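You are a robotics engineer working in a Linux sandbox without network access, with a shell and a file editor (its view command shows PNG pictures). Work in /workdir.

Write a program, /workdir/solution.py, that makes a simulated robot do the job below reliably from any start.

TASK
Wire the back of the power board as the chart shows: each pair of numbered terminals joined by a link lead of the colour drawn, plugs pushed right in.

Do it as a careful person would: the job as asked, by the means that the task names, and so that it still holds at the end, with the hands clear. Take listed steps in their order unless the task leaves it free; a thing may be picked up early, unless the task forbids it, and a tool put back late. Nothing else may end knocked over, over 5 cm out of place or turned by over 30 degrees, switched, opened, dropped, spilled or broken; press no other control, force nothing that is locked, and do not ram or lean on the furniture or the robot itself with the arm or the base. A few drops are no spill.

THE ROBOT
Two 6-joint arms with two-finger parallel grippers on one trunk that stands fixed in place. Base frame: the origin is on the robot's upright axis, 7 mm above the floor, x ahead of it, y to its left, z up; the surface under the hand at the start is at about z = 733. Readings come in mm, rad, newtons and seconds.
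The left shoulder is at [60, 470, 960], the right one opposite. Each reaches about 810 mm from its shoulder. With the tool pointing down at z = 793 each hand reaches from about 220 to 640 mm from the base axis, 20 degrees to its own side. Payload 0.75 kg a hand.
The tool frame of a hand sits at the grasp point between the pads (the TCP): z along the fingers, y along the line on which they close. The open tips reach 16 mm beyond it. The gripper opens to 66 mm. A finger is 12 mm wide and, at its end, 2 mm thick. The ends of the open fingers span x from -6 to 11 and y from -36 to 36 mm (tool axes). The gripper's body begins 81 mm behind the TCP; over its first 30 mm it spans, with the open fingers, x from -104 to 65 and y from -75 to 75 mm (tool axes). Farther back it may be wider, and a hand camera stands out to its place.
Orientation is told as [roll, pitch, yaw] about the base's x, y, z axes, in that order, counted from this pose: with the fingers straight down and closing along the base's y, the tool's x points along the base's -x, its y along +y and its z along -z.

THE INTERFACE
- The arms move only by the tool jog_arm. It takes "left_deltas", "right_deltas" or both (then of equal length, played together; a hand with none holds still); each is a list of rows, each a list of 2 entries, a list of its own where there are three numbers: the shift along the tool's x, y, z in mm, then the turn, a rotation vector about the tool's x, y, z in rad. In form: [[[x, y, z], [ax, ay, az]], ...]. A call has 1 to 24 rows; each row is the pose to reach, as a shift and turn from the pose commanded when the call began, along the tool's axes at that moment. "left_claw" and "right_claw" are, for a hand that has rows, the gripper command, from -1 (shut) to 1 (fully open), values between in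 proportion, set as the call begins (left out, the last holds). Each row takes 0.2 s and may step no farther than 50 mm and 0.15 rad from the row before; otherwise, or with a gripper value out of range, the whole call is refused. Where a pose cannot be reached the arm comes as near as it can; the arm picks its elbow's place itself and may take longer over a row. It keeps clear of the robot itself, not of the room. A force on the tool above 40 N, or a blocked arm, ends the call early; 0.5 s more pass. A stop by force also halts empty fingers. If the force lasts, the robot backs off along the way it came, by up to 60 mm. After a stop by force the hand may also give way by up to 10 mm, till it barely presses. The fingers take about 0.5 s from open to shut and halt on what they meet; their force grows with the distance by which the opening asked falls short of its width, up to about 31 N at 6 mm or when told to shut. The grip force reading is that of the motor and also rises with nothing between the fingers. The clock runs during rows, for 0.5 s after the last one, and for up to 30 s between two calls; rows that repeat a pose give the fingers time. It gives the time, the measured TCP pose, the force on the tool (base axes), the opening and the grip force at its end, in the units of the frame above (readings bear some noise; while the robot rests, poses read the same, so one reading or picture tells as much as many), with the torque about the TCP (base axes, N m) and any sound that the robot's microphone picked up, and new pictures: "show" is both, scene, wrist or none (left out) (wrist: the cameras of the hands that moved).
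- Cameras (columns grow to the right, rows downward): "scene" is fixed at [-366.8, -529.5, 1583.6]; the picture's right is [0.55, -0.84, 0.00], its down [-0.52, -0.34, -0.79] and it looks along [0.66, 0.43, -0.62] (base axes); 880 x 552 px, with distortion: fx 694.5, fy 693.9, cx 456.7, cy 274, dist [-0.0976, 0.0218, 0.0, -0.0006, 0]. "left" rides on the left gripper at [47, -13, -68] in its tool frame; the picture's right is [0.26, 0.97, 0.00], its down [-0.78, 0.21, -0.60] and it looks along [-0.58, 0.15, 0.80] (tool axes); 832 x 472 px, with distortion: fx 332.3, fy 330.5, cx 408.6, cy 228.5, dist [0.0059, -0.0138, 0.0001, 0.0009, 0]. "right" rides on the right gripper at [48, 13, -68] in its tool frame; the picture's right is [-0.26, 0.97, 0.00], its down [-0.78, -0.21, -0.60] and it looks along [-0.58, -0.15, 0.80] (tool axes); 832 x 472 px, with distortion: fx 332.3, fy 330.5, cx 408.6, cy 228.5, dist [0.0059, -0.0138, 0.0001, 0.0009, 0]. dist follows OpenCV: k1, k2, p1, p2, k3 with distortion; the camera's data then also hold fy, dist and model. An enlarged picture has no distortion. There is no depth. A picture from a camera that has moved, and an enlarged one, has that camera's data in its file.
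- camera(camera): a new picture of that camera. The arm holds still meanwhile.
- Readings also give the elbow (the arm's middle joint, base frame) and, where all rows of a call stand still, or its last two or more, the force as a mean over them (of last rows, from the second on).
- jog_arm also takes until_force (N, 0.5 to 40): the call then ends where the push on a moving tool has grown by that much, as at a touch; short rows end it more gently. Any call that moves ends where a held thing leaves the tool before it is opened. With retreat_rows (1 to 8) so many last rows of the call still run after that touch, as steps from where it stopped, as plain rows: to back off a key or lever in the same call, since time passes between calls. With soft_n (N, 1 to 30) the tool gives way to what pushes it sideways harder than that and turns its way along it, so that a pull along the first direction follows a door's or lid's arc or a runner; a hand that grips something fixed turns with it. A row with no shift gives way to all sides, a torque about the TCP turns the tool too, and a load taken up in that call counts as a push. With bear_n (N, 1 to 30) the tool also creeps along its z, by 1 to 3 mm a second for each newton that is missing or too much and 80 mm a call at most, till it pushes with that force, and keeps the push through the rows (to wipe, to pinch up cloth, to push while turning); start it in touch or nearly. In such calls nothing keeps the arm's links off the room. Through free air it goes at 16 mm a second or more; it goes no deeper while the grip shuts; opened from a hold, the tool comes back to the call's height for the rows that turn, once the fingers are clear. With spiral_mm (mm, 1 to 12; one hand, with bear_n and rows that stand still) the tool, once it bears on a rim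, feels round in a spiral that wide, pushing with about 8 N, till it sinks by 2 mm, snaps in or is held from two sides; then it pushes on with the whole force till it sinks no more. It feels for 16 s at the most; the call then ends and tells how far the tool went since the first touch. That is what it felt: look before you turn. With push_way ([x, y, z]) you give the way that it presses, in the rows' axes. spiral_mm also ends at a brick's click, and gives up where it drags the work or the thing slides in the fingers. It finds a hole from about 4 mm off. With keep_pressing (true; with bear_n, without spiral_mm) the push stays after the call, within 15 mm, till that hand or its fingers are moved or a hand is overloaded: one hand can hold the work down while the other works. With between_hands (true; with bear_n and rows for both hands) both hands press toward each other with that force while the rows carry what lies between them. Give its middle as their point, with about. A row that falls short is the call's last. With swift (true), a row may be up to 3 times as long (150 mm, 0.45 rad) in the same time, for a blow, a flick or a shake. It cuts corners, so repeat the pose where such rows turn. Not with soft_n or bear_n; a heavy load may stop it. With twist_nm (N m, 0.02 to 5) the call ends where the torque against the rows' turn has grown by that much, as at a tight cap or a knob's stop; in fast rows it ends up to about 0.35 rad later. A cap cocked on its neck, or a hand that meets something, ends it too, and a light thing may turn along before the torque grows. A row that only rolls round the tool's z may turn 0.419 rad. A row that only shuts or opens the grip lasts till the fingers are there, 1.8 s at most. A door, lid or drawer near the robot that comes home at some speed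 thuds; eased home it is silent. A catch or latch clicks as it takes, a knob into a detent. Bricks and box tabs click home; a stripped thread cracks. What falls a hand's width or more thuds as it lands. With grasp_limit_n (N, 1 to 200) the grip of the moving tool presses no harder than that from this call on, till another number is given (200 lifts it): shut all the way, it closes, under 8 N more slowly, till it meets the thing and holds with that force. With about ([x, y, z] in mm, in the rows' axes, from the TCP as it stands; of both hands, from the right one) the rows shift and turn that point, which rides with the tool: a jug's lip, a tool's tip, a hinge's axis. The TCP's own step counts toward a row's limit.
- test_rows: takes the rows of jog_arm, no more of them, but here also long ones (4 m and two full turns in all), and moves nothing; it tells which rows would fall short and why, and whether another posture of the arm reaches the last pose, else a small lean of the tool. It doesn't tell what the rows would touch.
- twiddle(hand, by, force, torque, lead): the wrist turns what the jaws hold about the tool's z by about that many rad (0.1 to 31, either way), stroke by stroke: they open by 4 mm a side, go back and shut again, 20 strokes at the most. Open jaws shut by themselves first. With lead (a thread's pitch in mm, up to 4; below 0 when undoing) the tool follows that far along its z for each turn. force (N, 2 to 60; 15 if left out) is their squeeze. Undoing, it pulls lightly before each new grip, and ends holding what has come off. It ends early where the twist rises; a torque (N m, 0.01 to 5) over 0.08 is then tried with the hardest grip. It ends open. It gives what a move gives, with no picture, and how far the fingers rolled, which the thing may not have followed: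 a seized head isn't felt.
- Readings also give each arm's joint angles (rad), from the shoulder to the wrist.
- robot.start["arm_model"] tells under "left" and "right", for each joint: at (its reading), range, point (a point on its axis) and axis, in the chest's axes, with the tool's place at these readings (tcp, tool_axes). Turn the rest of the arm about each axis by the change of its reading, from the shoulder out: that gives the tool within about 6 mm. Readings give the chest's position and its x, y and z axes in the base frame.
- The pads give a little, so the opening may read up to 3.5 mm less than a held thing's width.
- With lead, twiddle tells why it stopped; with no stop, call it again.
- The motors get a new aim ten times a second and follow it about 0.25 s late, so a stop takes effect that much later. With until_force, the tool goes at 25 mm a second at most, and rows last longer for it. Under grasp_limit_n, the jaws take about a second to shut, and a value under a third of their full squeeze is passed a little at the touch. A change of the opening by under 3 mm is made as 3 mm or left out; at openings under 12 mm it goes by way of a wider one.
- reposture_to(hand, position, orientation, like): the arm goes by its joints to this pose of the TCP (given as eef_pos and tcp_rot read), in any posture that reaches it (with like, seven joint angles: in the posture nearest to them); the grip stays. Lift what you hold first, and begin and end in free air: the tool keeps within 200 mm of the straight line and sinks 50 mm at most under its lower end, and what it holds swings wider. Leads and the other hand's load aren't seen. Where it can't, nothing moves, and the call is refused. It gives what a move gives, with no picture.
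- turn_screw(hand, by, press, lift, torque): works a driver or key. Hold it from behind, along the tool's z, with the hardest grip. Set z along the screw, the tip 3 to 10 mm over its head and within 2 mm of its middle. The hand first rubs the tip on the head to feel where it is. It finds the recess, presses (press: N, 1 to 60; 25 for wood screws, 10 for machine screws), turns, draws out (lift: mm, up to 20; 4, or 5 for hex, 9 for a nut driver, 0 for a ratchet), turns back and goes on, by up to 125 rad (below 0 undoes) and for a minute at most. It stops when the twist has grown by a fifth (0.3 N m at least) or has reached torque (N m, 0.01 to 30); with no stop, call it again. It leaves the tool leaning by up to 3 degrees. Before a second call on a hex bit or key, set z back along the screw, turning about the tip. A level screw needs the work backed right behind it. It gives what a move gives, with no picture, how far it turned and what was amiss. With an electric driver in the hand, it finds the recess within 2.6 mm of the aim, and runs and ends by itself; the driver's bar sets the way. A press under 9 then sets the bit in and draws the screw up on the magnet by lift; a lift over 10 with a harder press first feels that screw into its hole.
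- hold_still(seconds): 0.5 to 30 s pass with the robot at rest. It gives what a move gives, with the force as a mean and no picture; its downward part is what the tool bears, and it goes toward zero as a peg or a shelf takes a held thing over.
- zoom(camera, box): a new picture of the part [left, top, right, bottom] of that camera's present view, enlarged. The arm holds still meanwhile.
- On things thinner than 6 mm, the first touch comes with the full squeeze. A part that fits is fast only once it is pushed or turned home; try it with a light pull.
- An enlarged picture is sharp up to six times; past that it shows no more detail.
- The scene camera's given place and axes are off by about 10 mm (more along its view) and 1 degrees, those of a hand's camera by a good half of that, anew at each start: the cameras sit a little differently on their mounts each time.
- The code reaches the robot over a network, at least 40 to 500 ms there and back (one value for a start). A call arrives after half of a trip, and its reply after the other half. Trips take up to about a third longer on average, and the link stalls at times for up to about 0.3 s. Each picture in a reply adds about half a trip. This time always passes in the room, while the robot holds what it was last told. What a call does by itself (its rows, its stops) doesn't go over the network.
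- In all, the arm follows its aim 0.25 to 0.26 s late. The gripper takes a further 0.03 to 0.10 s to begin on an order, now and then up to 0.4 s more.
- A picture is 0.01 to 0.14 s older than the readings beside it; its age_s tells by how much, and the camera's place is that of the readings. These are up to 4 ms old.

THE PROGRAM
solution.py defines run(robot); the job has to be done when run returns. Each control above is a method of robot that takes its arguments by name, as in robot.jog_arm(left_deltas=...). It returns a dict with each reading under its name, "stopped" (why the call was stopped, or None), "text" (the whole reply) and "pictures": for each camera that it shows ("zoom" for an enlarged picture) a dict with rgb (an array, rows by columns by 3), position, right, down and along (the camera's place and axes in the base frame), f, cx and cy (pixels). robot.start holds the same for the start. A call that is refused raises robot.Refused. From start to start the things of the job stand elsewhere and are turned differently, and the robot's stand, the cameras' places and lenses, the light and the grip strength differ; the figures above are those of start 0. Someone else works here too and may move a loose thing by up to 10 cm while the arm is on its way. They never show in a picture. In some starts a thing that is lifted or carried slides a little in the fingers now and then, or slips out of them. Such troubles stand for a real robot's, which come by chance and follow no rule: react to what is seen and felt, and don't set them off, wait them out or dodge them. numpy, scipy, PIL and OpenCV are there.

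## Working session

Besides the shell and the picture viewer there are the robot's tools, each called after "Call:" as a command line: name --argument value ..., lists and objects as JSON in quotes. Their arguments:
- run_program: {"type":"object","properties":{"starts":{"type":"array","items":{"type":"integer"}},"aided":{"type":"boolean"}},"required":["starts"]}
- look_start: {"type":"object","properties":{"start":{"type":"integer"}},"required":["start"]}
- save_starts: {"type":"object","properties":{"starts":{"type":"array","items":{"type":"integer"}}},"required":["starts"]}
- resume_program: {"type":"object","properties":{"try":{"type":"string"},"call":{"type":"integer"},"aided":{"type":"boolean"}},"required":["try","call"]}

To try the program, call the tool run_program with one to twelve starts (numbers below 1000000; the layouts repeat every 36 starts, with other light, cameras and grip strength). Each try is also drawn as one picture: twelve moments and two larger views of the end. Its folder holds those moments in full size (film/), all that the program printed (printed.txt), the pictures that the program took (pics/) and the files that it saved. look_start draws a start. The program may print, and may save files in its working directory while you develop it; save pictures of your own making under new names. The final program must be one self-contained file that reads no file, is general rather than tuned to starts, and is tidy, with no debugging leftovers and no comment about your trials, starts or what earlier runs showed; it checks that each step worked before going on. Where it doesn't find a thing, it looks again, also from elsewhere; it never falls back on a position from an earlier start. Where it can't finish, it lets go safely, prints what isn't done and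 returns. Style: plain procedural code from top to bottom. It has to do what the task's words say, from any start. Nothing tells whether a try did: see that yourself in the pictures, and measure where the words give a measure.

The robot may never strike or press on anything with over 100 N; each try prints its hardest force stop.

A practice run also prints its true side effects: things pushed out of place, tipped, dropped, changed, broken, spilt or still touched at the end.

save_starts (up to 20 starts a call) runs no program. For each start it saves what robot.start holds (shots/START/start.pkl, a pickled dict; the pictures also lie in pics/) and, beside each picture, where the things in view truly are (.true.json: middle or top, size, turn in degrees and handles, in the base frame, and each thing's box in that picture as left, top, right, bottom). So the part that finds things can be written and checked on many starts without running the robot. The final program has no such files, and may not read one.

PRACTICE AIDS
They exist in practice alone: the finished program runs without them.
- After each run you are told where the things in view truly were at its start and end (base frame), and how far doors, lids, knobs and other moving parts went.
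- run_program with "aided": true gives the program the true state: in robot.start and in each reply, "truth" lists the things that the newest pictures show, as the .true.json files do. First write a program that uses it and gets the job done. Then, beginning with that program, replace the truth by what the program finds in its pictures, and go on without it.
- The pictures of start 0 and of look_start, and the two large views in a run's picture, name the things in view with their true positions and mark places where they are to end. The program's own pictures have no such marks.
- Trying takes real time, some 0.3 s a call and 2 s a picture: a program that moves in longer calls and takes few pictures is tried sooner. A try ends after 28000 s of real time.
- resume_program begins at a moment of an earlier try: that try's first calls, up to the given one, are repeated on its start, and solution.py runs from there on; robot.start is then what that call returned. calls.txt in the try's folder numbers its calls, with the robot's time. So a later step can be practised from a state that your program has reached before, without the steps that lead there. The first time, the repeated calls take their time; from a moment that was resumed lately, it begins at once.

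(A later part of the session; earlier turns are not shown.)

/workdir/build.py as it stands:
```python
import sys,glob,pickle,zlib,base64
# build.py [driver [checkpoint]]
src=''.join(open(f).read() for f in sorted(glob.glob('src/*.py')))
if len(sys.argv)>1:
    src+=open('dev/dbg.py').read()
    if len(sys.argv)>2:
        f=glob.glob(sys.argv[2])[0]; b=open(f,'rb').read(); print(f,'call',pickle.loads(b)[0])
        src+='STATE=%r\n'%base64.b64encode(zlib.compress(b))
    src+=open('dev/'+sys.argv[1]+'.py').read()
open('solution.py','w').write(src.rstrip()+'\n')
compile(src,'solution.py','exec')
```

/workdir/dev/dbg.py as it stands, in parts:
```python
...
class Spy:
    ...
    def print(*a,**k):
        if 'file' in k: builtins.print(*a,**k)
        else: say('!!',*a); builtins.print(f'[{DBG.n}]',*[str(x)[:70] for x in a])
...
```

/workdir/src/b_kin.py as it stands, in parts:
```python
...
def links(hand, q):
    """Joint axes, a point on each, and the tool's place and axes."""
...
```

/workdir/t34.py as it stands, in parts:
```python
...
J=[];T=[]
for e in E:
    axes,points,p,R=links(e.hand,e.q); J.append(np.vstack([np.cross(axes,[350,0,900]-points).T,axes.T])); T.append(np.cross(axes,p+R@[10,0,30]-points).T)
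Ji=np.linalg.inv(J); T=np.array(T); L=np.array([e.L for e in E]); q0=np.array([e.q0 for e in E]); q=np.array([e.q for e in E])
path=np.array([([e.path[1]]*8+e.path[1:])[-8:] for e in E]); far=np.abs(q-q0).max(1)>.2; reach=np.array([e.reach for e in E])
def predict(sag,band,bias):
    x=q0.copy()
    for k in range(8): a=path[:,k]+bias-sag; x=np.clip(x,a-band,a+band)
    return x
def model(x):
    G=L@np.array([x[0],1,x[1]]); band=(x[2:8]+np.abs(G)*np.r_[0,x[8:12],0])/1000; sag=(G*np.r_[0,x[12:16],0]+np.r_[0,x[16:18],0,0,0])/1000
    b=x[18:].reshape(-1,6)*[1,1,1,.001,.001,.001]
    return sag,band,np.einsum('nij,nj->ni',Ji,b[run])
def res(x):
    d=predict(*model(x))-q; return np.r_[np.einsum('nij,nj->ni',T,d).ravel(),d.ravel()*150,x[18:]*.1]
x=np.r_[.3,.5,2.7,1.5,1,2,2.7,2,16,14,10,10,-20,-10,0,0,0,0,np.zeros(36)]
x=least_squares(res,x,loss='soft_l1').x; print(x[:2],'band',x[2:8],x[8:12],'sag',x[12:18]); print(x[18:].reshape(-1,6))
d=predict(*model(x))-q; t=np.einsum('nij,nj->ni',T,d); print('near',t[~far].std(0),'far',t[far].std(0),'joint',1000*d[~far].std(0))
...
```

View /workdir/tmp/m.png

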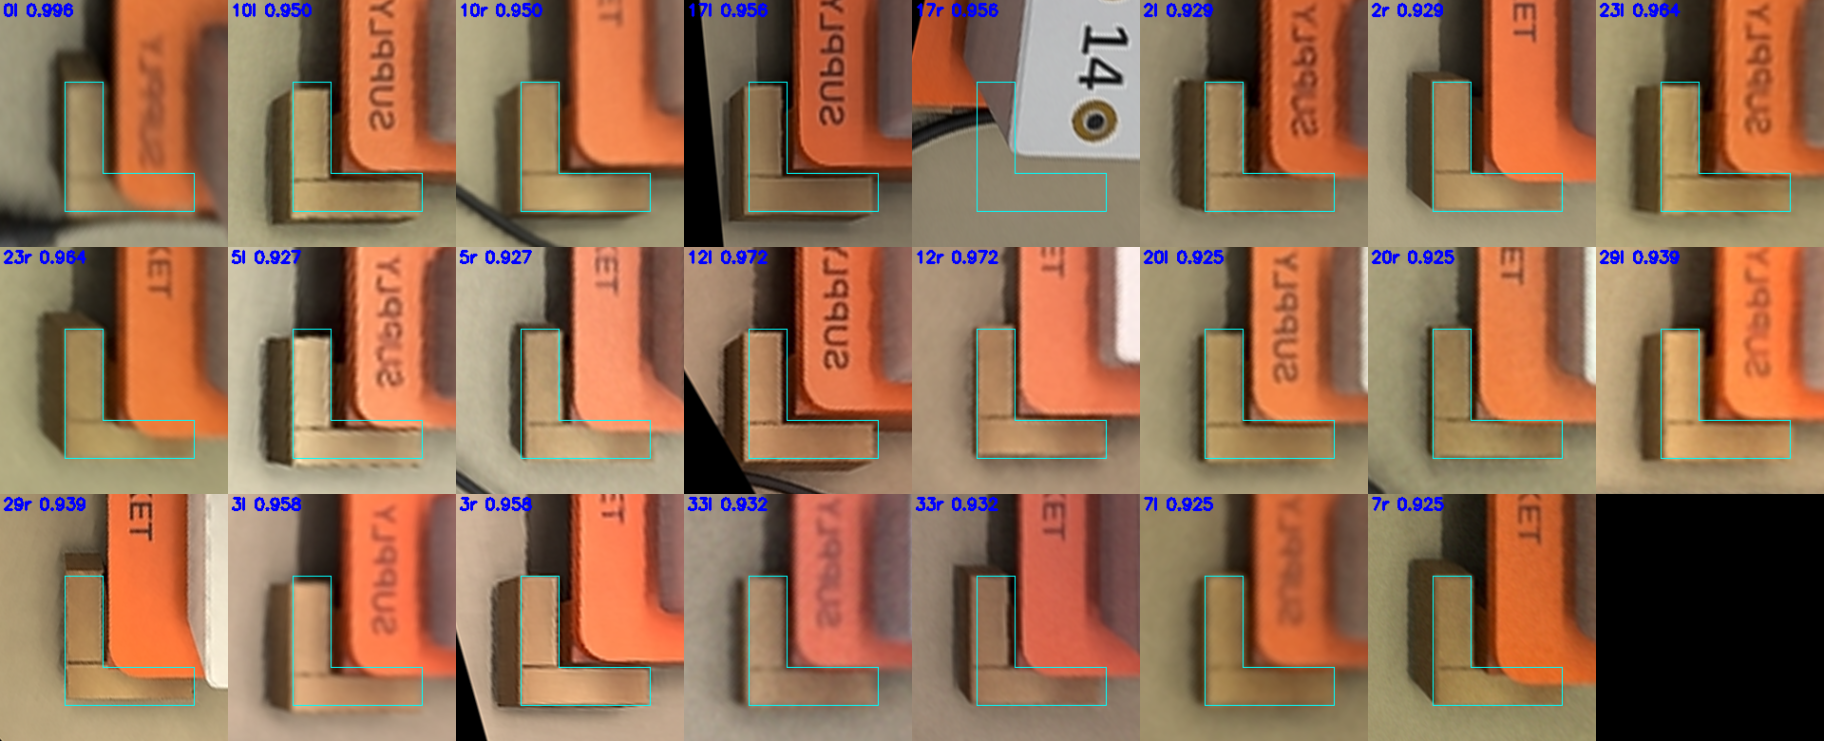

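```bash
cd /workdir && cp -r src tmp/src027 && python3 - <<'E'
s=open('t34.py').read()
s=s[:s.index('def model')]+'''
G=[]
for e in E:
    axes,points,p,R=links(e.hand,e.q); mass=.6*points[3]+.4*p
    G.append(np.cross(mass-points,axes)[:,2]/1000)
G=np.array(G); print(G.mean(0),G.std(0))
def model(x):
    band=(x[2:8]+np.abs(G)*np.r_[0,x[8],x[9],0,0,0])/1000; sag=(G*np.r_[0,x[12:16],0])/1000
    b=x[18:].reshape(-1,6)*[1,1,1,.001,.001,.001]
    return sag,band,np.einsum('nij,nj->ni',Ji,b[run])
def res(x):
    d=predict(*model(x))-q; return np.r_[np.einsum('nij,nj->ni',T,d).ravel(),d.ravel()*150,x[18:]*.1,x[:18]*1e-3]
x=np.r_[.3,.5,2.7,1.5,1,2,2.7,2,16,14,10,10,-20,-10,0,0,0,0,np.zeros(36)]
x=least_squares(res,x,loss='soft_l1').x; print('band',x[2:8],x[8:10],'sag',x[12:16]); print(x[18:].reshape(-1,6))
d=predict(*model(x))-q; t=np.einsum('nij,nj->ni',T,d); print('near',t[~far].std(0),'far',t[far].std(0),'joint',1000*d[~far].std(0))
'''
open('t36.py','w').write(s)
E
python3 t36.py
```

```text
[0.   0.39 0.28 0.   0.01 0.  ] [0.   0.1  0.02 0.02 0.01 0.  ]
band [2.76 1.41 6.92 2.31 3.24 3.21] [26.48  1.6 ] sag [ -42.51  -24.29 -105.99  -37.27]
[[  1.67  -1.53   9.6  -13.72 -12.32  -0.66]
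 [  1.27   2.09  11.44  19.76 -15.03  -0.52]
 [  2.2   -2.13  10.86 -15.96 -12.37   1.31]
 [  2.37   1.64   9.68  12.45 -14.65  -1.32]
 [  2.41  -1.95   8.89 -11.08 -16.19   0.54]
 [  1.21   2.2   10.63  17.38  -9.51  -0.84]]
near [0.76 0.77 0.88] far [0.88 0.81 1.23] joint [2.48 2.79 3.99 4.32 4.1  5.49]
```

```bash
cd /workdir && wc -l src/*.py newheld.py dev/*.py build.py && cat src/a_head.py src/b_kin.py src/c_motion.py
```

```text
   51 src/a_head.py
   88 src/b_kin.py
  158 src/c_motion.py
  278 src/d_board.py
  123 src/e_plugs.py
   71 src/f_room.py
  199 src/g_pick.py
  138 src/h_fit.py
  144 src/j_job.py
   77 newheld.py
  127 dev/dbg.py
   18 dev/e1.py
    6 dev/e10.py
   16 dev/e11.py
   15 dev/e12.py
   11 dev/e13.py
   19 dev/e14.py
   18 dev/e15.py
   18 dev/e16.py
   12 dev/e17.py
   20 dev/e2.py
   18 dev/e3.py
   30 dev/e4.py
   16 dev/e5.py
    5 dev/e6.py
   24 dev/e7.py
   16 dev/e8.py
    8 dev/e9.py
    6 dev/full.py
   20 dev/kin.py
   66 dev/lib0.py
   10 dev/mv0.py
   57 dev/vis0.py
   11 build.py
 1894 total
"""Wire the power board with seven link leads.

The board's sockets serve as a calibration target for both arms and hand cameras.  Each plug is
picked up from above, swivelled in the fingers until it points out of them, and pushed into its
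socket.  Lengths are in mm and angles in rad.
"""
from types import SimpleNamespace

import cv2
import numpy as np
from scipy.optimize import least_squares
from scipy.spatial.transform import Rotation

HANDS = ("left", "right")
SIDE = {"left": 1, "right": -1}
OTHER = {"left": "right", "right": "left"}
UP = np.array([0.0, 0.0, 1.0])

# The chart's links, the far and short ones first.
LINKS = (("red", 1, 4), ("yellow", 8, 9), ("yellow", 7, 11), ("red", 5, 6), ("black", 10, 12), ("black", 2, 14),
         ("green", 3, 13))

# Terminals 1 to 14 on the board: x away from the robot, y to its left, at nominal size.
SOCKETS = np.array([(28, 131), (0, 131), (-28, 131), (16, 78), (-16, 78), (-28, 22), (0, 22), (28, 22),
                    (16, -34), (-16, -34), (22, -92), (-22, -92), (22, -130), (-22, -130)], float)

TABLE, MAT = -52.0, -40.0  # levels under the terminals
# The mat, four corner stops, the plate and five blocks: least and most x, least and most y, and the top.
BOXES = ((-160, 95, -440, 400, MAT), (-73, -39, 143, 177, -30), (-73, -39, -164, -130, -30), (39, 73, 143, 177, -30),
         (39, 73, -164, -130, -30), (-63, 63, -153, 167, -23), (-42, 42, -140, -60, 0), (-31, 31, -45, -5, 0),
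         (-42, 42, 11, 51, 0), (-31, 31, 67, 107, 0), (-42, 42, 119, 159, 0))
STOPS = {"left": (-68, 141.5, -35.5), "right": (-68, -128.5, -35.5)}  # where a pin bears on a front corner stop
PIN, BODY, TAIL, RADIUS = 14.0, 26.0, 10.0, 5.0  # a plug at nominal size

UPPER_ARM, FOREARM, HAND = np.array([60.0, 0.0, 300.0]), 300.0, 199.7
SPAN = 596.0  # from the shoulder to the wrist, at the most
TOOL_AXES = np.array([[0.0, 0.0, 1.0], [0.0, 1.0, 0.0], [-1.0, 0.0, 0.0]])
JOINT_LOW = np.array([-3.0, -1.7, 0.55, -2.9, 0.25, -2.9])
JOINT_HIGH = np.array([3.0, 1.17, 3.0, 2.9, 2.1, 2.9])
FINGERTIP = np.array([3.4, 0.0, 16.0])  # between the ends of the fingers, in the tool's frame
GRIP = np.array([3.4, 0.0, 11.2])  # where the fingers hold a plug
STIFFNESS = np.array([68.0, 260.0, 250.0, 70.0, 150.0, 30.0])  # N m per rad
DEAD_BAND = np.array([2.5, 11.2, 7.3, 3.0, 3.4, 2.8]) / 1000

W = SimpleNamespace()  # what is known of the robot and the work in this run


class Trouble(Exception):
    """A step did not work out."""


# ---------------------------------------------------------------- geometry

def unit(v):
    return v / np.linalg.norm(v, axis=-1, keepdims=True)


def rot_x(a):
    c, s = np.cos(a), np.sin(a)
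    return np.array([[1, 0, 0], [0, c, -s], [0, s, c]])


def rot_y(a):
    c, s = np.cos(a), np.sin(a)
    return np.array([[c, 0, s], [0, 1, 0], [-s, 0, c]])


def rot_z(a):
    c, s = np.cos(a), np.sin(a)
    return np.array([[c, -s, 0], [s, c, 0], [0, 0, 1]])


def from_rotvec(v):
    return cv2.Rodrigues(np.asarray(v, float))[0]


def to_rotvec(R):
    return Rotation.from_matrix(R).as_rotvec()


def heading(yaw):
    return np.array([np.cos(yaw), np.sin(yaw), 0.0])


def attitude(yaw, tilt=0.0, roll=0.0):
    """Tool axes with the fingers tilted from straight down toward the heading; the camera trails."""
    return rot_z(yaw) @ rot_y(-tilt) @ rot_x(roll) @ np.diag([-1.0, 1.0, -1.0])


def shoulder(hand):
    return np.array([60.0, 470.0 * SIDE[hand], 960.0]) + W.stand[hand]


def links(hand, q):
    """Joint axes, a point on each, and the tool's place and axes."""
    s, base = SIDE[hand], shoulder(hand)
    waist = rot_z(-s * q[0])
    elbow = base + waist @ rot_y(q[1]) @ UPPER_ARM
    forearm = waist @ rot_y(q[1] + q[2] - np.pi / 2)
    wrist = elbow + FOREARM * forearm[:, 0]
    bent = forearm @ rot_x(-s * q[3]) @ rot_y(q[4])
    axes = np.array([-s * UP, waist[:, 1], waist[:, 1], -s * forearm[:, 0], bent[:, 1], -s * bent[:, 0]])
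    points = np.array([base, base, elbow, wrist, wrist, wrist])
    return axes, points, wrist + HAND * bent[:, 0], bent @ rot_x(-s * q[5]) @ TOOL_AXES


def forward(hand, q):
    return links(hand, q)[2:]


def inverse(hand, p, R):
    """Joint angles for a tool pose, elbow up and wrist unflipped; None beyond reach."""
    s, upper = SIDE[hand], np.linalg.norm(UPPER_ARM)
    w = p - HAND * R[:, 2] - shoulder(hand)
    d = np.linalg.norm(w)
    if not 100 < d < upper + FOREARM - 0.5:
        return None
    azimuth, crank = np.arctan2(w[1], w[0]), np.arctan2(UPPER_ARM[0], UPPER_ARM[2])
    lift = (np.arctan2(np.hypot(w[0], w[1]), w[2]) - crank
            - np.arccos((upper ** 2 + d ** 2 - FOREARM ** 2) / (2 * upper * d)))
    bend = np.pi + crank - np.arccos((upper ** 2 + FOREARM ** 2 - d ** 2) / (2 * upper * FOREARM))
    M = (rot_z(azimuth) @ rot_y(lift + bend - np.pi / 2)).T @ R @ TOOL_AXES.T
    return np.array([-s * azimuth, lift, bend, -s * np.arctan2(M[1, 0], -M[2, 0]),
                     np.arccos(np.clip(M[0, 0], -1, 1)), -s * np.arctan2(M[0, 1], M[0, 2])])


def joint_margin(hand, q):
    """How far the true joint angles q keep from the limits and from the stretched or straight-wrist postures."""
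    if q is None:
        return -1.0
    q = q - W.offset[hand]
    return min((q - JOINT_LOW).min(), (JOINT_HIGH - q).min())


def jacobian(hand, q, point):
    axes, points = links(hand, q)[:2]
    return np.cross(axes, point - points).T


# ---------------------------------------------------------------- motion

def read_pose(hand):
    rpy = W.reading[hand + "_tcp_rot"]
    return np.array(W.reading[hand + "_eef_pos"], float), Rotation.from_euler("xyz", rpy).as_matrix() @ attitude(0)


def read_joints(hand):
    """Motor angles; the tool pose is told more finely than the angles themselves."""
    told = np.delete(np.array(W.reading[hand + "_joint angles"], float), 2)
    p, R = read_pose(hand)
    solved = inverse(hand, p + W.stand[hand], R)
    return solved if solved is not None and np.abs(solved - told).max() < 0.02 else told


def joints(hand):
    return read_joints(hand) + W.offset[hand]


def pose(hand):
    return forward(hand, joints(hand))


def opening(hand):
    return W.reading[hand + "_gripper_width"]


def jog(hand, rows, width=None, **options):
    options[hand + "_deltas"] = [[[float(v) for v in shift], [float(v) for v in turn]] for shift, turn in rows]
    if width is not None:
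        options[hand + "_claw"] = float(np.clip(width / 33.0 - 1, -1, 1))
    W.reading = W.robot.jog_arm(**options)
    return W.reading["stopped"]


def slack(hand, q):
    """Each joint's sag and dead band; the shoulder's grow with the reach."""
    reach = np.linalg.norm((forward(hand, q)[0] - shoulder(hand))[:2])
    load = np.array([0, reach - 350, 0, 0, 0, 0]) / 1000
    return -0.04 * load, DEAD_BAND + 0.016 * load


def follow(hand, path, push=None, **options):
    """Run through true joint angles, leading each joint by its dead band.

    The joints are springs: with `push` (N) they are strained to press so at the end.  Without it the tool is
    taken to be free, and what it misses its goal by corrects the estimate of where the motors aim.
    """
    last, aims = joints(hand), [W.aim[hand] + W.offset[hand]]
    sag, band = slack(hand, last)
    play = np.clip((aims[0] - last - sag - W.strain[hand]) / band, -1, 1)
    strain = np.zeros(6)
    if push is not None:
        p, R = forward(hand, path[-1])
        strain = jacobian(hand, path[-1], p + R @ FINGERTIP).T @ push / 1000 / STIFFNESS
    far = np.abs(path[-1] - last).max() > 0.2
    for row, q in enumerate(path, 1):
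        strained = W.strain[hand] + (strain - W.strain[hand]) * row / len(path)
        urge = q - last + 0.5 * strain / len(path)
        play = np.where(np.abs(urge) > 0.0008 / len(path), np.sign(urge), 0.7 * play)
        sag, band = slack(hand, q)
        aims += joint_path(hand, aims[-1], q + sag + band * play + strained, 48, 0.145)
        last = q
    poses = [forward(hand, aim - W.offset[hand]) for aim in aims]
    for first in range(0, len(aims) - 1, 24):
        p, R = poses[first]
        stopped = jog(hand, [(R.T @ (a - p), to_rotvec(R.T @ A)) for a, A in poses[first + 1:first + 25]], **options)
        if stopped:
            forget_aim(hand)
            raise Trouble(stopped)
    gain = 0 if push is not None else 0.8 if far else 0.4
    W.aim[hand], W.strain[hand] = aims[-1] - W.offset[hand] + gain * (joints(hand) - last), strain


def forget_aim(hand):
    W.aim[hand], W.strain[hand] = read_joints(hand) + slack(hand, joints(hand))[0], np.zeros(6)


def joint_path(hand, start, goal, step=30.0, turn=0.11):
    count = 1
    while True:
        path = np.linspace(start, goal, count + 1)
        poses = [forward(hand, q) for q in path]
        need = max(max(np.linalg.norm(a - b) / step, np.arccos(np.clip((np.sum(A * B) - 1) / 2, -1, 1)) / turn)
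                   for (a, A), (b, B) in zip(poses, poses[1:]))
        if need <= 1:
            return list(path[1:])
        count = max(count + 1, int(np.ceil(count * need)))


def straight_path(hand, start, goal, step=30.0, turn=0.11):
    """Joint angles along a straight line between two tool poses; None where the arm cannot follow it."""
    (p, R), (p1, R1) = start, goal
    spin = to_rotvec(R1 @ R.T)
    count = int(max(np.linalg.norm(p1 - p) / step, np.linalg.norm(spin) / turn)) + 1
    path = [inverse(hand, p + (p1 - p) * t, from_rotvec(spin * t) @ R) for t in np.linspace(0, 1, count + 1)]
    if min(joint_margin(hand, q) for q in path[1:]) < -0.06:
        return None
    if path[0] is None or np.abs(np.diff(path, axis=0)).max() > 0.6:
        return None
    return path[1:]


def swing(hand, q, **options):
    return follow(hand, joint_path(hand, joints(hand), q), **options)


def move(hand, p, R, step=30.0, turn=0.11, **options):
    path = straight_path(hand, pose(hand), (p, R), step, turn)
    if path is None:
        raise Trouble("the %s arm cannot make a move" % hand)
    return follow(hand, path, **options)


def lifted(hand, p, R, level):
    """A pose raised to a level, and drawn in as far as the arm needs for that."""
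    p = np.r_[p[:2], max(p[2], level)]
    wrist = p - HAND * R[:, 2] - shoulder(hand)
    excess = np.linalg.norm(wrist[:2]) - np.sqrt(SPAN ** 2 - wrist[2] ** 2)
    return p - max(excess, 0) * unit(wrist * [1, 1, 0]), R


def travel(hand, p, R, level, **options):
    """Go up to a level, across without sinking under it, and down to a pose."""
    ends = []
    for end in (pose(hand), (p, R)):
        above = lifted(hand, *end, level)
        low, high = inverse(hand, *end), inverse(hand, *above)
        if low is None or high is None:
            raise Trouble("the %s arm cannot make a move" % hand)
        ends.append([low] + (straight_path(hand, end, above) or joint_path(hand, low, high)) + [high])
    across = joint_path(hand, ends[0][-1], ends[1][-1])
    for q in across:
        point = forward(hand, q)[0]
        q[1] -= max(level - point[2], 0) / max(np.linalg.norm((point - shoulder(hand))[:2]), 200)
    return follow(hand, ends[0][1:] + across + ends[1][-2::-1], **options)


def shift(hand, by, **options):
    p, R = pose(hand)
    return move(hand, p + by, R, **options)


def settle(hand, p, R, tolerance=1.0, tries=4):
    """Correct the resting pose until the fingertips are where they should be."""
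    for _ in range(tries):
        here, axes = pose(hand)
        if np.linalg.norm(here - p + 20 * (axes - R)[:, 2]) < tolerance:
            break
        move(hand, p, R)
        if np.linalg.norm(pose(hand)[0] - p) > 6:
            raise Trouble("something is in the %s hand's way" % hand)


def grip(hand, width, force=200):
    jog(hand, [(np.zeros(3), np.zeros(3))] * 3, width, grasp_limit_n=force)
```

```bash
cd /workdir && cat src/d_board.py src/e_plugs.py
```

```text
# ---------------------------------------------------------------- pictures

def as_view(picture):
    """An undistorted picture with its camera matrix and the camera's place as it is told."""
    K = np.array([[picture["f"], 0, picture["cx"]], [0, picture["f"], picture["cy"]], [0, 0, 1.0]])
    rgb = picture["rgb"]
    if picture.get("dist") is not None:
        lens = K.copy()
        lens[1, 1] = picture["fy"]
        rgb = cv2.undistort(rgb, lens, np.array(picture["dist"]), None, K)
    return SimpleNamespace(rgb=rgb, K=K, C=np.array(picture["position"], float), tints={},
                           R=np.stack([picture["right"], picture["down"], picture["along"]], 1))


def camera_pose(hand, p, R, mount=None):
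    mount = W.mount[hand] if mount is None else mount
    place, axes = W.camera[hand]
    return p + R @ (place + mount[:3]), R @ from_rotvec(mount[3:]) @ axes


def look(hand, box=None):
    """A picture from a hand's camera, with the camera's calibrated place."""
    box = (0, 0) + W.frame if box is None else box
    view = as_view(W.robot.zoom(camera=hand, box=[int(round(b)) for b in box])["pictures"]["zoom"])
    view.hand, view.motors, view.tool, view.width = hand, read_joints(hand), pose(hand), opening(hand)
    view.C, view.R = camera_pose(hand, *view.tool)
    return view


def project(view, points):
    p = (points - view.C) @ (view.R @ view.K.T)
    return p[..., :2] / np.maximum(p[..., 2:], 1e-3)


def rays(view, pixels):
    return np.concatenate([pixels, np.ones_like(pixels[..., :1])], -1) @ (view.R @ np.linalg.inv(view.K)).T


def on_level(view, pixels, z):
    d = rays(view, pixels)
    return view.C + d * (z - view.C[2]) / d[..., 2:]


def top_view(view, corner, shape, pitch, image=None):
    """The picture laid on the level of `corner`; columns run along x and rows along y."""
    H = view.K @ view.R.T @ np.stack([[pitch, 0, 0], [0, pitch, 0], corner - view.C], 1)
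    top = cv2.warpPerspective(view.rgb if image is None else image, H, shape[::-1],
                              flags=cv2.INTER_LINEAR | cv2.WARP_INVERSE_MAP)
    rows, columns = np.ogrid[:shape[0], :shape[1]]
    top[H[2, 0] * columns + H[2, 1] * rows + H[2, 2] <= 0] = 0
    return top


# ---------------------------------------------------------------- the board

def find_rings(view, corner, shape, pitch):
    """Middles of the brass rings on white, on the level of `corner`, the clearest first."""
    light = np.log(top_view(view, corner, shape, pitch).astype(np.float32) + 12)
    yellow = np.minimum(light[..., 0], light[..., 1] + 0.15) - light[..., 2]
    half = int(8.5 / pitch)
    x, y = np.meshgrid(*[np.arange(-half, half + 1) * pitch] * 2)
    radius, angle = np.hypot(x, y), np.arctan2(y, x)
    ring, around = (radius > 2.3) & (radius < 4.6), (radius > 5.8) & (radius < 7.8)
    quarters = []
    for k in range(4):
        sector = np.cos(angle - k * np.pi / 2) > 0.6
        a, b = ring & sector, around & sector
        quarters.append(cv2.filter2D(yellow, -1, (a / a.sum() - b / b.sum()).astype(np.float32)))
    score, weakest = np.mean(quarters, 0), np.min(quarters, 0)
    white = cv2.filter2D(light.min(2), -1, (around / around.sum()).astype(np.float32)) > np.log(70)
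    peak = (score == cv2.dilate(score, np.ones((half, half), np.uint8))) & (weakest > 0.05) & (weakest > 0.4 * score)
    v, u = np.nonzero((peak & white)[1:-1, 1:-1])
    order = np.argsort(-score[v + 1, u + 1])[:30]
    v, u = v[order] + 1, u[order] + 1
    middle = score[v, u]
    du = (score[v, u - 1] - score[v, u + 1]) / (2 * (score[v, u - 1] + score[v, u + 1] - 2 * middle) - 1e-9)
    dv = (score[v - 1, u] - score[v + 1, u]) / (2 * (score[v - 1, u] + score[v + 1, u] - 2 * middle) - 1e-9)
    return corner + pitch * np.stack([u + du, v + dv, 0 * du], 1)


def find_sockets(view):
    """Which sockets a picture shows, and at which pixels, with no knowledge of the board's place."""
    rings = find_rings(view, np.array([250.0, -350.0, W.top]), (1170, 670), 0.6)
    seen, model = rings[:, 0] + 1j * rings[:, 1], SOCKETS[:, 0] + 1j * SOCKETS[:, 1]
    i, j = np.nonzero(np.abs(np.abs(model[:, None] - model) - 85) < 45)
    best, expected = 4.0, None
    for a in range(len(seen)):
        for b in range(a):
            turn = (seen[a] - seen[b]) / (model[i] - model[j])
            likely = (np.abs(np.abs(turn) - 1) < 0.25) & (np.abs(np.angle(turn)) < 0.5)
            if likely.any():
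                guess = seen[a] + turn[likely, None] * (model - model[i[likely], None])
                score = np.exp(-(np.abs(guess[:, :, None] - seen).min(2) / 4) ** 2).sum(1)
                if score.max() > best:
                    best, expected = score.max(), guess[score.argmax()]
    if expected is None:
        return None
    for tolerance in (6, 6, 3, 1.5):
        gaps = np.abs(expected[:, None] - seen)
        ids = np.nonzero(gaps.min(1) < tolerance)[0]
        matched = rings[gaps.argmin(1)[ids]]
        H = cv2.findHomography(SOCKETS[ids], matched[:, :2], 0)[0] if len(ids) >= 7 else None
        if H is None:
            return None
        expected = cv2.perspectiveTransform(SOCKETS[None], H)[0] @ [1, 1j]
    return ids, project(view, matched)


def from_board(points, board=None):
    """Base coordinates of points told in the board's nominal frame, whose z is zero on top of the blocks."""
    x, y, z, yaw, scale = W.board if board is None else board
    points = np.asarray(points, float)
    if points.shape[-1] == 2:
        points = np.concatenate([points, np.zeros_like(points[..., :1])], -1)
    return scale * points @ rot_z(yaw).T + [x, y, z]


def to_board(points):
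    return (points - W.board[:3]) @ rot_z(W.board[3]) / W.board[4]


def locate_board():
    """A first rough place for the board, from the start's pictures or from a look along the table."""
    views = [as_view(picture) for picture in W.robot.start["pictures"].values()]
    posts = [(hand, np.array([x, SIDE[hand] * y, 1020.0]), tilt)
             for x, y, tilt in ((330, 90, -0.1), (260, 40, -0.1), (380, 150, 0.1)) for hand in HANDS]
    while True:
        middles = []
        for view in views:
            found = find_sockets(view)
            if found is not None:
                middles.append((on_level(view, found[1], W.top)[:, :2] - SOCKETS[found[0]]).mean(0))
        if middles:
            W.board = np.r_[np.median(middles, 0), W.top, 0.0, 1.0]
            return
        if not posts:
            raise Trouble("the board was not found")
        hand, p, tilt = posts.pop(0)
        park(OTHER[hand])
        swing(hand, inverse(hand, p, attitude(0, tilt)))
        views = [look(hand)]


def park(hand):
    p, R = pose(hand)
    if np.linalg.norm(p - parking(hand)) > 30:
        swing(hand, inverse(hand, parking(hand), attitude(0)))


def parking(hand):
    return np.array([330.0, 480.0 * SIDE[hand], 1010.0])


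def calibration_postures(hand, count, rng):
    """Well spread postures that show the board above the fingers, in a short order."""
    middle, found = W.board[:3], []
    for _ in range(40000):
        p = rng.uniform([230, middle[1] - 120, 860], [middle[0] + 10, middle[1] + 120, 1040]) + [0, 80 * SIDE[hand], 0]
        R = attitude(*rng.uniform([-1.3, -0.5, -0.4], [1.3, 0.6, 0.4]))
        C, axes = camera_pose(hand, p, R)
        x, y, depth = axes.T @ (middle - C)
        if not (170 < depth < 330 and abs(x) < 0.35 * depth and -0.5 * depth < y < -0.25 * depth):
            continue
        q = inverse(hand, p, R)
        if joint_margin(hand, q) > 0.12 and abs(q[3]) < 1.8 and (p + R @ [-104, 0, -111])[0] < middle[0] + 80:
            found.append(q)
        if len(found) == 120:
            break
    found = np.array(found)
    chosen = [found[0]]
    while len(chosen) < count:
        gaps = np.linalg.norm((found[:, None] - chosen) * [2, 2, 2, 1, 1.5, 0.6], axis=2).min(1)
        chosen.append(found[gaps.argmax()])
    ordered = [joints(hand)]
    while chosen:
        ordered.append(chosen.pop(int(np.argmin([np.abs(q - ordered[-1]).max() for q in chosen]))))
    return ordered[1:]


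def finger_hull(width, side, length=60.0):
    """Corners, in the tool's frame, of the wedge that ends a finger."""
    return np.array([(x, side * (width / 2 + y), FINGERTIP[2] - back) for back in (0, length)
                     for x in (-1.7 - 0.45 * back, 8.5 + 0.215 * back) for y in (0.075 * back, 1.7 + 0.44 * back)])


def fill_hull(image, pixels, value):
    cv2.fillConvexPoly(image, cv2.convexHull(np.round(np.clip(pixels, -9000, 9000) * 16).astype(np.int32)),
                       value, cv2.LINE_AA, 4)


def find_fingertips(hand, views):
    """Directions from a hand's camera to its open fingertips, which stay dark in all its pictures."""
    dark = -np.log(np.max([view.rgb.max(2) for view in views], 0).clip(70, 170).astype(np.float32))
    own = SimpleNamespace(K=views[0].K)
    own.C, own.R = camera_pose(hand, np.zeros(3), np.eye(3))
    directions = []
    for side in (1, -1):
        tip = project(own, FINGERTIP + [0, 33 * side, 0])
        stencil = np.zeros((61, 61), np.uint8)
        fill_hull(stencil, project(own, finger_hull(66, side)) - tip + 30, 255)
        patch = cv2.getRectSubPix(dark, (161, 161), tuple(map(float, tip)))
        score = cv2.resize(cv2.matchTemplate(patch, stencil.astype(np.float32), cv2.TM_CCOEFF_NORMED),
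                           None, fx=4, fy=4, interpolation=cv2.INTER_CUBIC)
        _, best, _, place = cv2.minMaxLoc(score)
        if best < 0.85:
            return None
        directions.append((tip + (np.array(place) - 1.5) / 4 - 50 - own.K[:2, 2]) / own.K[0, 0])
    return np.array(directions)


def fit_calibration():
    """The board's place and size, the arms' errors and the cameras' mounts that explain all sightings."""
    spread = np.tile(np.r_[[0.012] * 3, [0.05] * 3, [6.0] * 3, [0.02] * 3, [2.0] * 3], 2)
    tips = FINGERTIP + np.array([[0, 33, 0], [0, -33, 0]])

    def misses(x):
        places, parts, errors = from_board(SOCKETS, x[:5]), [], dict(zip(HANDS, x[5:].reshape(2, 15)))
        for hand, directions in W.fingertips.items():
            if directions is not None:
                C, R = camera_pose(hand, np.zeros(3), np.eye(3), errors[hand][6:12])
                local = (tips - C) @ R
                parts.append((local[:, :2] - directions * local[:, 2:]).ravel() / 0.15)
        for hand, motors, ids, directions in W.sightings:
            own = errors[hand]
            C, R = camera_pose(hand, *forward(hand, motors + own[:6]), own[6:12])
            local = (places[ids] - C + W.stand[hand] - own[12:]) @ R
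            miss = local[:, :2] - directions * local[:, 2:]
            common = miss.mean(0)
            parts.append(np.r_[common / 0.5, (miss - common).ravel() / 0.4])
        return np.concatenate(parts + [x[5:] / spread, [(x[4] - 0.97) / 0.05]])

    x = np.concatenate([W.board] + [np.r_[W.offset[hand], W.mount[hand], W.stand[hand]] for hand in HANDS])
    x = least_squares(misses, x, x_scale="jac", max_nfev=6).x
    x = least_squares(misses, x, x_scale="jac", loss="cauchy", f_scale=2.0, max_nfev=12).x
    misfit = np.median(np.abs(misses(x)))
    W.board, W.top = x[:5], x[2]
    for hand, own in zip(HANDS, x[5:].reshape(2, 15)):
        W.offset[hand], W.mount[hand], W.stand[hand] = own[:6], own[6:12], own[12:]
    return misfit


def calibrate():
    locate_board()
    rng = np.random.default_rng(0)
    for hand in HANDS:
        park(OTHER[hand])
        views = []
        for count in (9, 5, 5):
            for q in calibration_postures(hand, count, rng):
                swing(hand, q, width=66)
                view = look(hand)
                views.append(view)
                found = find_sockets(view)
                if found is not None:
                    W.sightings.append((hand, view.motors, found[0], (found[1] - view.K[:2, 2]) / view.K[0, 0]))
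            sightings = sum(s[0] == hand for s in W.sightings)
            for _ in range(2 * (sightings >= 3)):
                W.fingertips[hand] = find_fingertips(hand, views)
                misfit = fit_calibration()
            if sightings >= 8 and misfit < 1 and W.fingertips[hand] is not None:
                break
        else:
            raise Trouble("the %s arm could not be calibrated" % hand)


def begin(robot):
    W.robot, W.reading, W.top, W.sightings = robot, robot.start, 783.0, []
    W.offset, W.mount, W.stand = ({hand: np.zeros(n) for hand in HANDS} for n in (6, 6, 3))
    W.fingertips, W.aim, W.strain, W.fitted = {}, {}, {}, {}
    W.frame = robot.start["pictures"]["left"]["rgb"].shape[1::-1]
    W.camera, W.lens = {}, {}
    for hand in HANDS:
        view, (p, R) = as_view(robot.start["pictures"][hand]), read_pose(hand)
        W.camera[hand] = (R.T @ (view.C - p), Rotation.from_matrix(R.T @ view.R).as_matrix())
        W.lens[hand] = view.K
        forget_aim(hand)


# ---------------------------------------------------------------- seeing plugs
# A plug's pose is its base, where the pin leaves the body, and its axis, along which the pin points.

def tint(view, colour):
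    """How much each pixel has of a lead's colour: about 0 around it, 1 on it, and NaN behind the fingers."""
    if colour not in view.tints:
        r, g, b = cv2.split(np.log(cv2.GaussianBlur(view.rgb.astype(np.float32), (0, 0), 0.7) + 12))
        most, least = np.maximum(np.maximum(r, g), b), np.minimum(np.minimum(r, g), b)
        if colour == "red":
            amount = r - g - 0.2 - 0.5 * np.maximum(g - b - 0.3, 0)
        elif colour == "yellow":
            amount = g - b - 0.2 - 1.5 * np.maximum(np.abs(r - g - 0.2) - 0.25, 0)
        elif colour == "green":
            amount = g - r
        else:
            amount = np.percentile(most, 80) - 0.15 - most - 1.5 * np.maximum(most - least - 0.25, 0)
        amount = np.maximum(amount / 0.7, 0)
        hidden = np.zeros(amount.shape, np.uint8)
        for side in (1, -1):
            fill_hull(hidden, project(view, view.tool[0] + finger_hull(view.width, side, 80) @ view.tool[1].T), 255)
        amount[cv2.dilate(hidden, None, iterations=int(view.K[0, 0] / 90)) > 0] = np.nan
        view.tints[colour] = amount
    return view.tints[colour]


def sample(image, pixels):
    return cv2.remap(image, pixels.astype(np.float32), None, cv2.INTER_LINEAR, borderValue=(np.nan,) * 3)


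def outline(view, base, axis, half):
    """Pixels on the outlines of many plugs, and outward steps of a millimetre from them.

    Each row of `half` tells a point of one half: how far along the axis, the radius there, and the angle from the
    flank round that circle toward the pin.
    """
    out, radius, angle = np.concatenate([half, np.multiply(half, [1, 1, -1]) + [0, 0, np.pi]]).T
    sight = unit(base - view.C)
    across = unit(np.cross(axis, sight))
    along = np.cross(sight, across)
    slant = np.abs(np.sum(axis * sight, 1, keepdims=True))
    places = W.board[4] * np.stack([out, radius * np.cos(angle), radius * np.sin(angle)], 1)
    points = base[:, None] + places @ np.stack([axis, across, slant * along], 1)
    normals = np.stack([np.cos(angle), np.sin(angle)], 1) @ np.stack([(slant + 0.05) * across, along], 1)
    pixels = project(view, points)
    return pixels, project(view, points + unit(normals)) - pixels


def likeness(view, colour, base, axis, reaches):
    """How well each of many poses fits the coloured body and tail of a plug in a picture, up to 1."""
    half = [(-t, RADIUS, 0) for t in np.linspace(1.5, BODY - 1.5, 9)] + [(0, RADIUS, a) for a in (0.6, 0.75, 0.9, 1.05)]
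    half += [(-BODY, RADIUS, -0.55)] + [(-BODY - t, 3.6 - 0.1 * t, 0) for t in (4, 6.5, 9)]
    image, (pixels, outward) = tint(view, colour), outline(view, base, axis, half)
    core, pin = (sample(image, project(view, base[:, None] + W.board[4] * out[:, None] * axis[:, None]))
                 for out in (np.linspace(-5, -32, 8), np.linspace(7, 12, 3)))
    mean = np.nansum(core, 1, keepdims=True) / (np.isfinite(core).sum(1, keepdims=True) + 1e-6)
    score = (-0.5 * np.nan_to_num(np.abs(core - mean)).mean(1) - np.maximum(0.6 - mean[:, 0], 0)
             - 0.4 * np.nan_to_num(np.clip(pin - mean + 0.4, 0, 0.4)).mean(1))
    for reach in reaches:
        step = sample(image, pixels - reach * outward) - sample(image, pixels + reach * outward)
        score += np.nan_to_num(np.tanh(step / 0.4), nan=0.3).mean(1) / len(reaches)
    return score


def sharpness(view, base, axis):
    """How exactly the outlines of many plugs' pins and front ends run along edges of any colour, up to 1."""
    if "light" not in view.tints:
        view.tints["light"] = np.log(cv2.GaussianBlur(view.rgb.astype(np.float32), (0, 0), 0.8) + 60)
    half = [(-t, RADIUS, 0) for t in (1, 3, 5, 7)] + [(0, RADIUS, a) for a in (0.3, 0.6, 0.85, 1.1)]
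    half += [(t, 1.75, 0) for t in (7.5, 9, 10.5, 12)] + [(PIN - 1, 1.45, 0.3)] + [(PIN, 1.1, a) for a in (0.5, 0.9, 1.35)]
    pixels, outward = outline(view, base, axis, half)
    colours = [sample(view.tints["light"], pixels + reach * outward) for reach in (-0.9, -0.3, 0.3, 0.9)]
    steps = np.linalg.norm(np.diff(colours, axis=0), axis=-1)
    return np.nan_to_num(steps[1] / (steps.sum(0) + 0.06)).mean(1)


def refine(rate, base, axis, spread, turn, rounds=14):
    """The pose near the given one that is rated best, by a shrinking random search."""
    rng = np.random.default_rng(0)
    best = mean = np.r_[base, axis]
    scatter = np.diag(np.r_[np.ones(3) * spread, np.ones(3) * turn] ** 2)
    for _ in range(rounds):
        poses = np.vstack([best, rng.multivariate_normal(mean, scatter, 400)])
        poses[:, 3:] = unit(poses[:, 3:])
        scores = rate(poses[:, :3], poses[:, 3:])
        elite = poses[np.argsort(-scores)[:40]]
        scatter = 0.15 * scatter + 0.85 * (elite - mean).T @ (elite - mean) / len(elite)
        best, mean = elite[0], elite.mean(0)
    return SimpleNamespace(base=best[:3], axis=best[3:], score=scores.max())


def disc(size):
    return cv2.getStructuringElement(cv2.MORPH_ELLIPSE, (size, size))


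def find_plugs(view, colour, around, reach):
    """The plugs of a colour that seem to lie on the level of a point and within reach of it."""
    corner, size, half = around - [reach, reach, 0], int(2 * reach), W.board[4] * BODY / 2
    top = np.nan_to_num(top_view(view, corner, (size, size), 1.0, tint(view, colour)))
    blob = cv2.erode(top, disc(5)) - cv2.morphologyEx(top, cv2.MORPH_OPEN, disc(25))
    blob[::2] = blob[:, ::2] = 0
    rows, columns = np.nonzero((blob > 0.2) & (top > 0.5))
    seeds = corner + np.stack([columns, rows, 0 * rows], 1)[np.argsort(-blob[rows, columns])[:2500]]
    if not len(seeds):
        return []
    axes = np.array([heading(yaw) for yaw in np.arange(24) * np.pi / 12])
    scores = np.array([likeness(view, colour, seeds + half * axis, 0 * seeds + axis, (2.0,)) for axis in axes])
    plugs = []
    while scores.max() > 0.35 and len(plugs) < 8:
        way, seed = np.unravel_index(scores.argmax(), scores.shape)
        plug = max((refine(lambda b, a: likeness(view, colour, b, a, (1.0, 2.0)), seeds[seed] + half * axis, axis,
                           [2, 2, 0], [0.12, 0.12, 0], 5) for axis in (axes[way], -axes[way])), key=lambda p: p.score)
        plug.colour, plug.views = colour, [view]
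        plugs.append(plug)
        scores[:, (off_plug(plug, seeds) < 6) | (np.linalg.norm(seeds - seeds[seed], axis=1) < 4)] = 0
    return plugs


def off_plug(plug, points):
    """Distances from the stretch of a plug's axis that runs through its body and tail."""
    along = np.clip((points - plug.base) @ plug.axis, -W.board[4] * (BODY + TAIL), 0)
    return np.linalg.norm(points - plug.base - along[..., None] * plug.axis, axis=-1)
```

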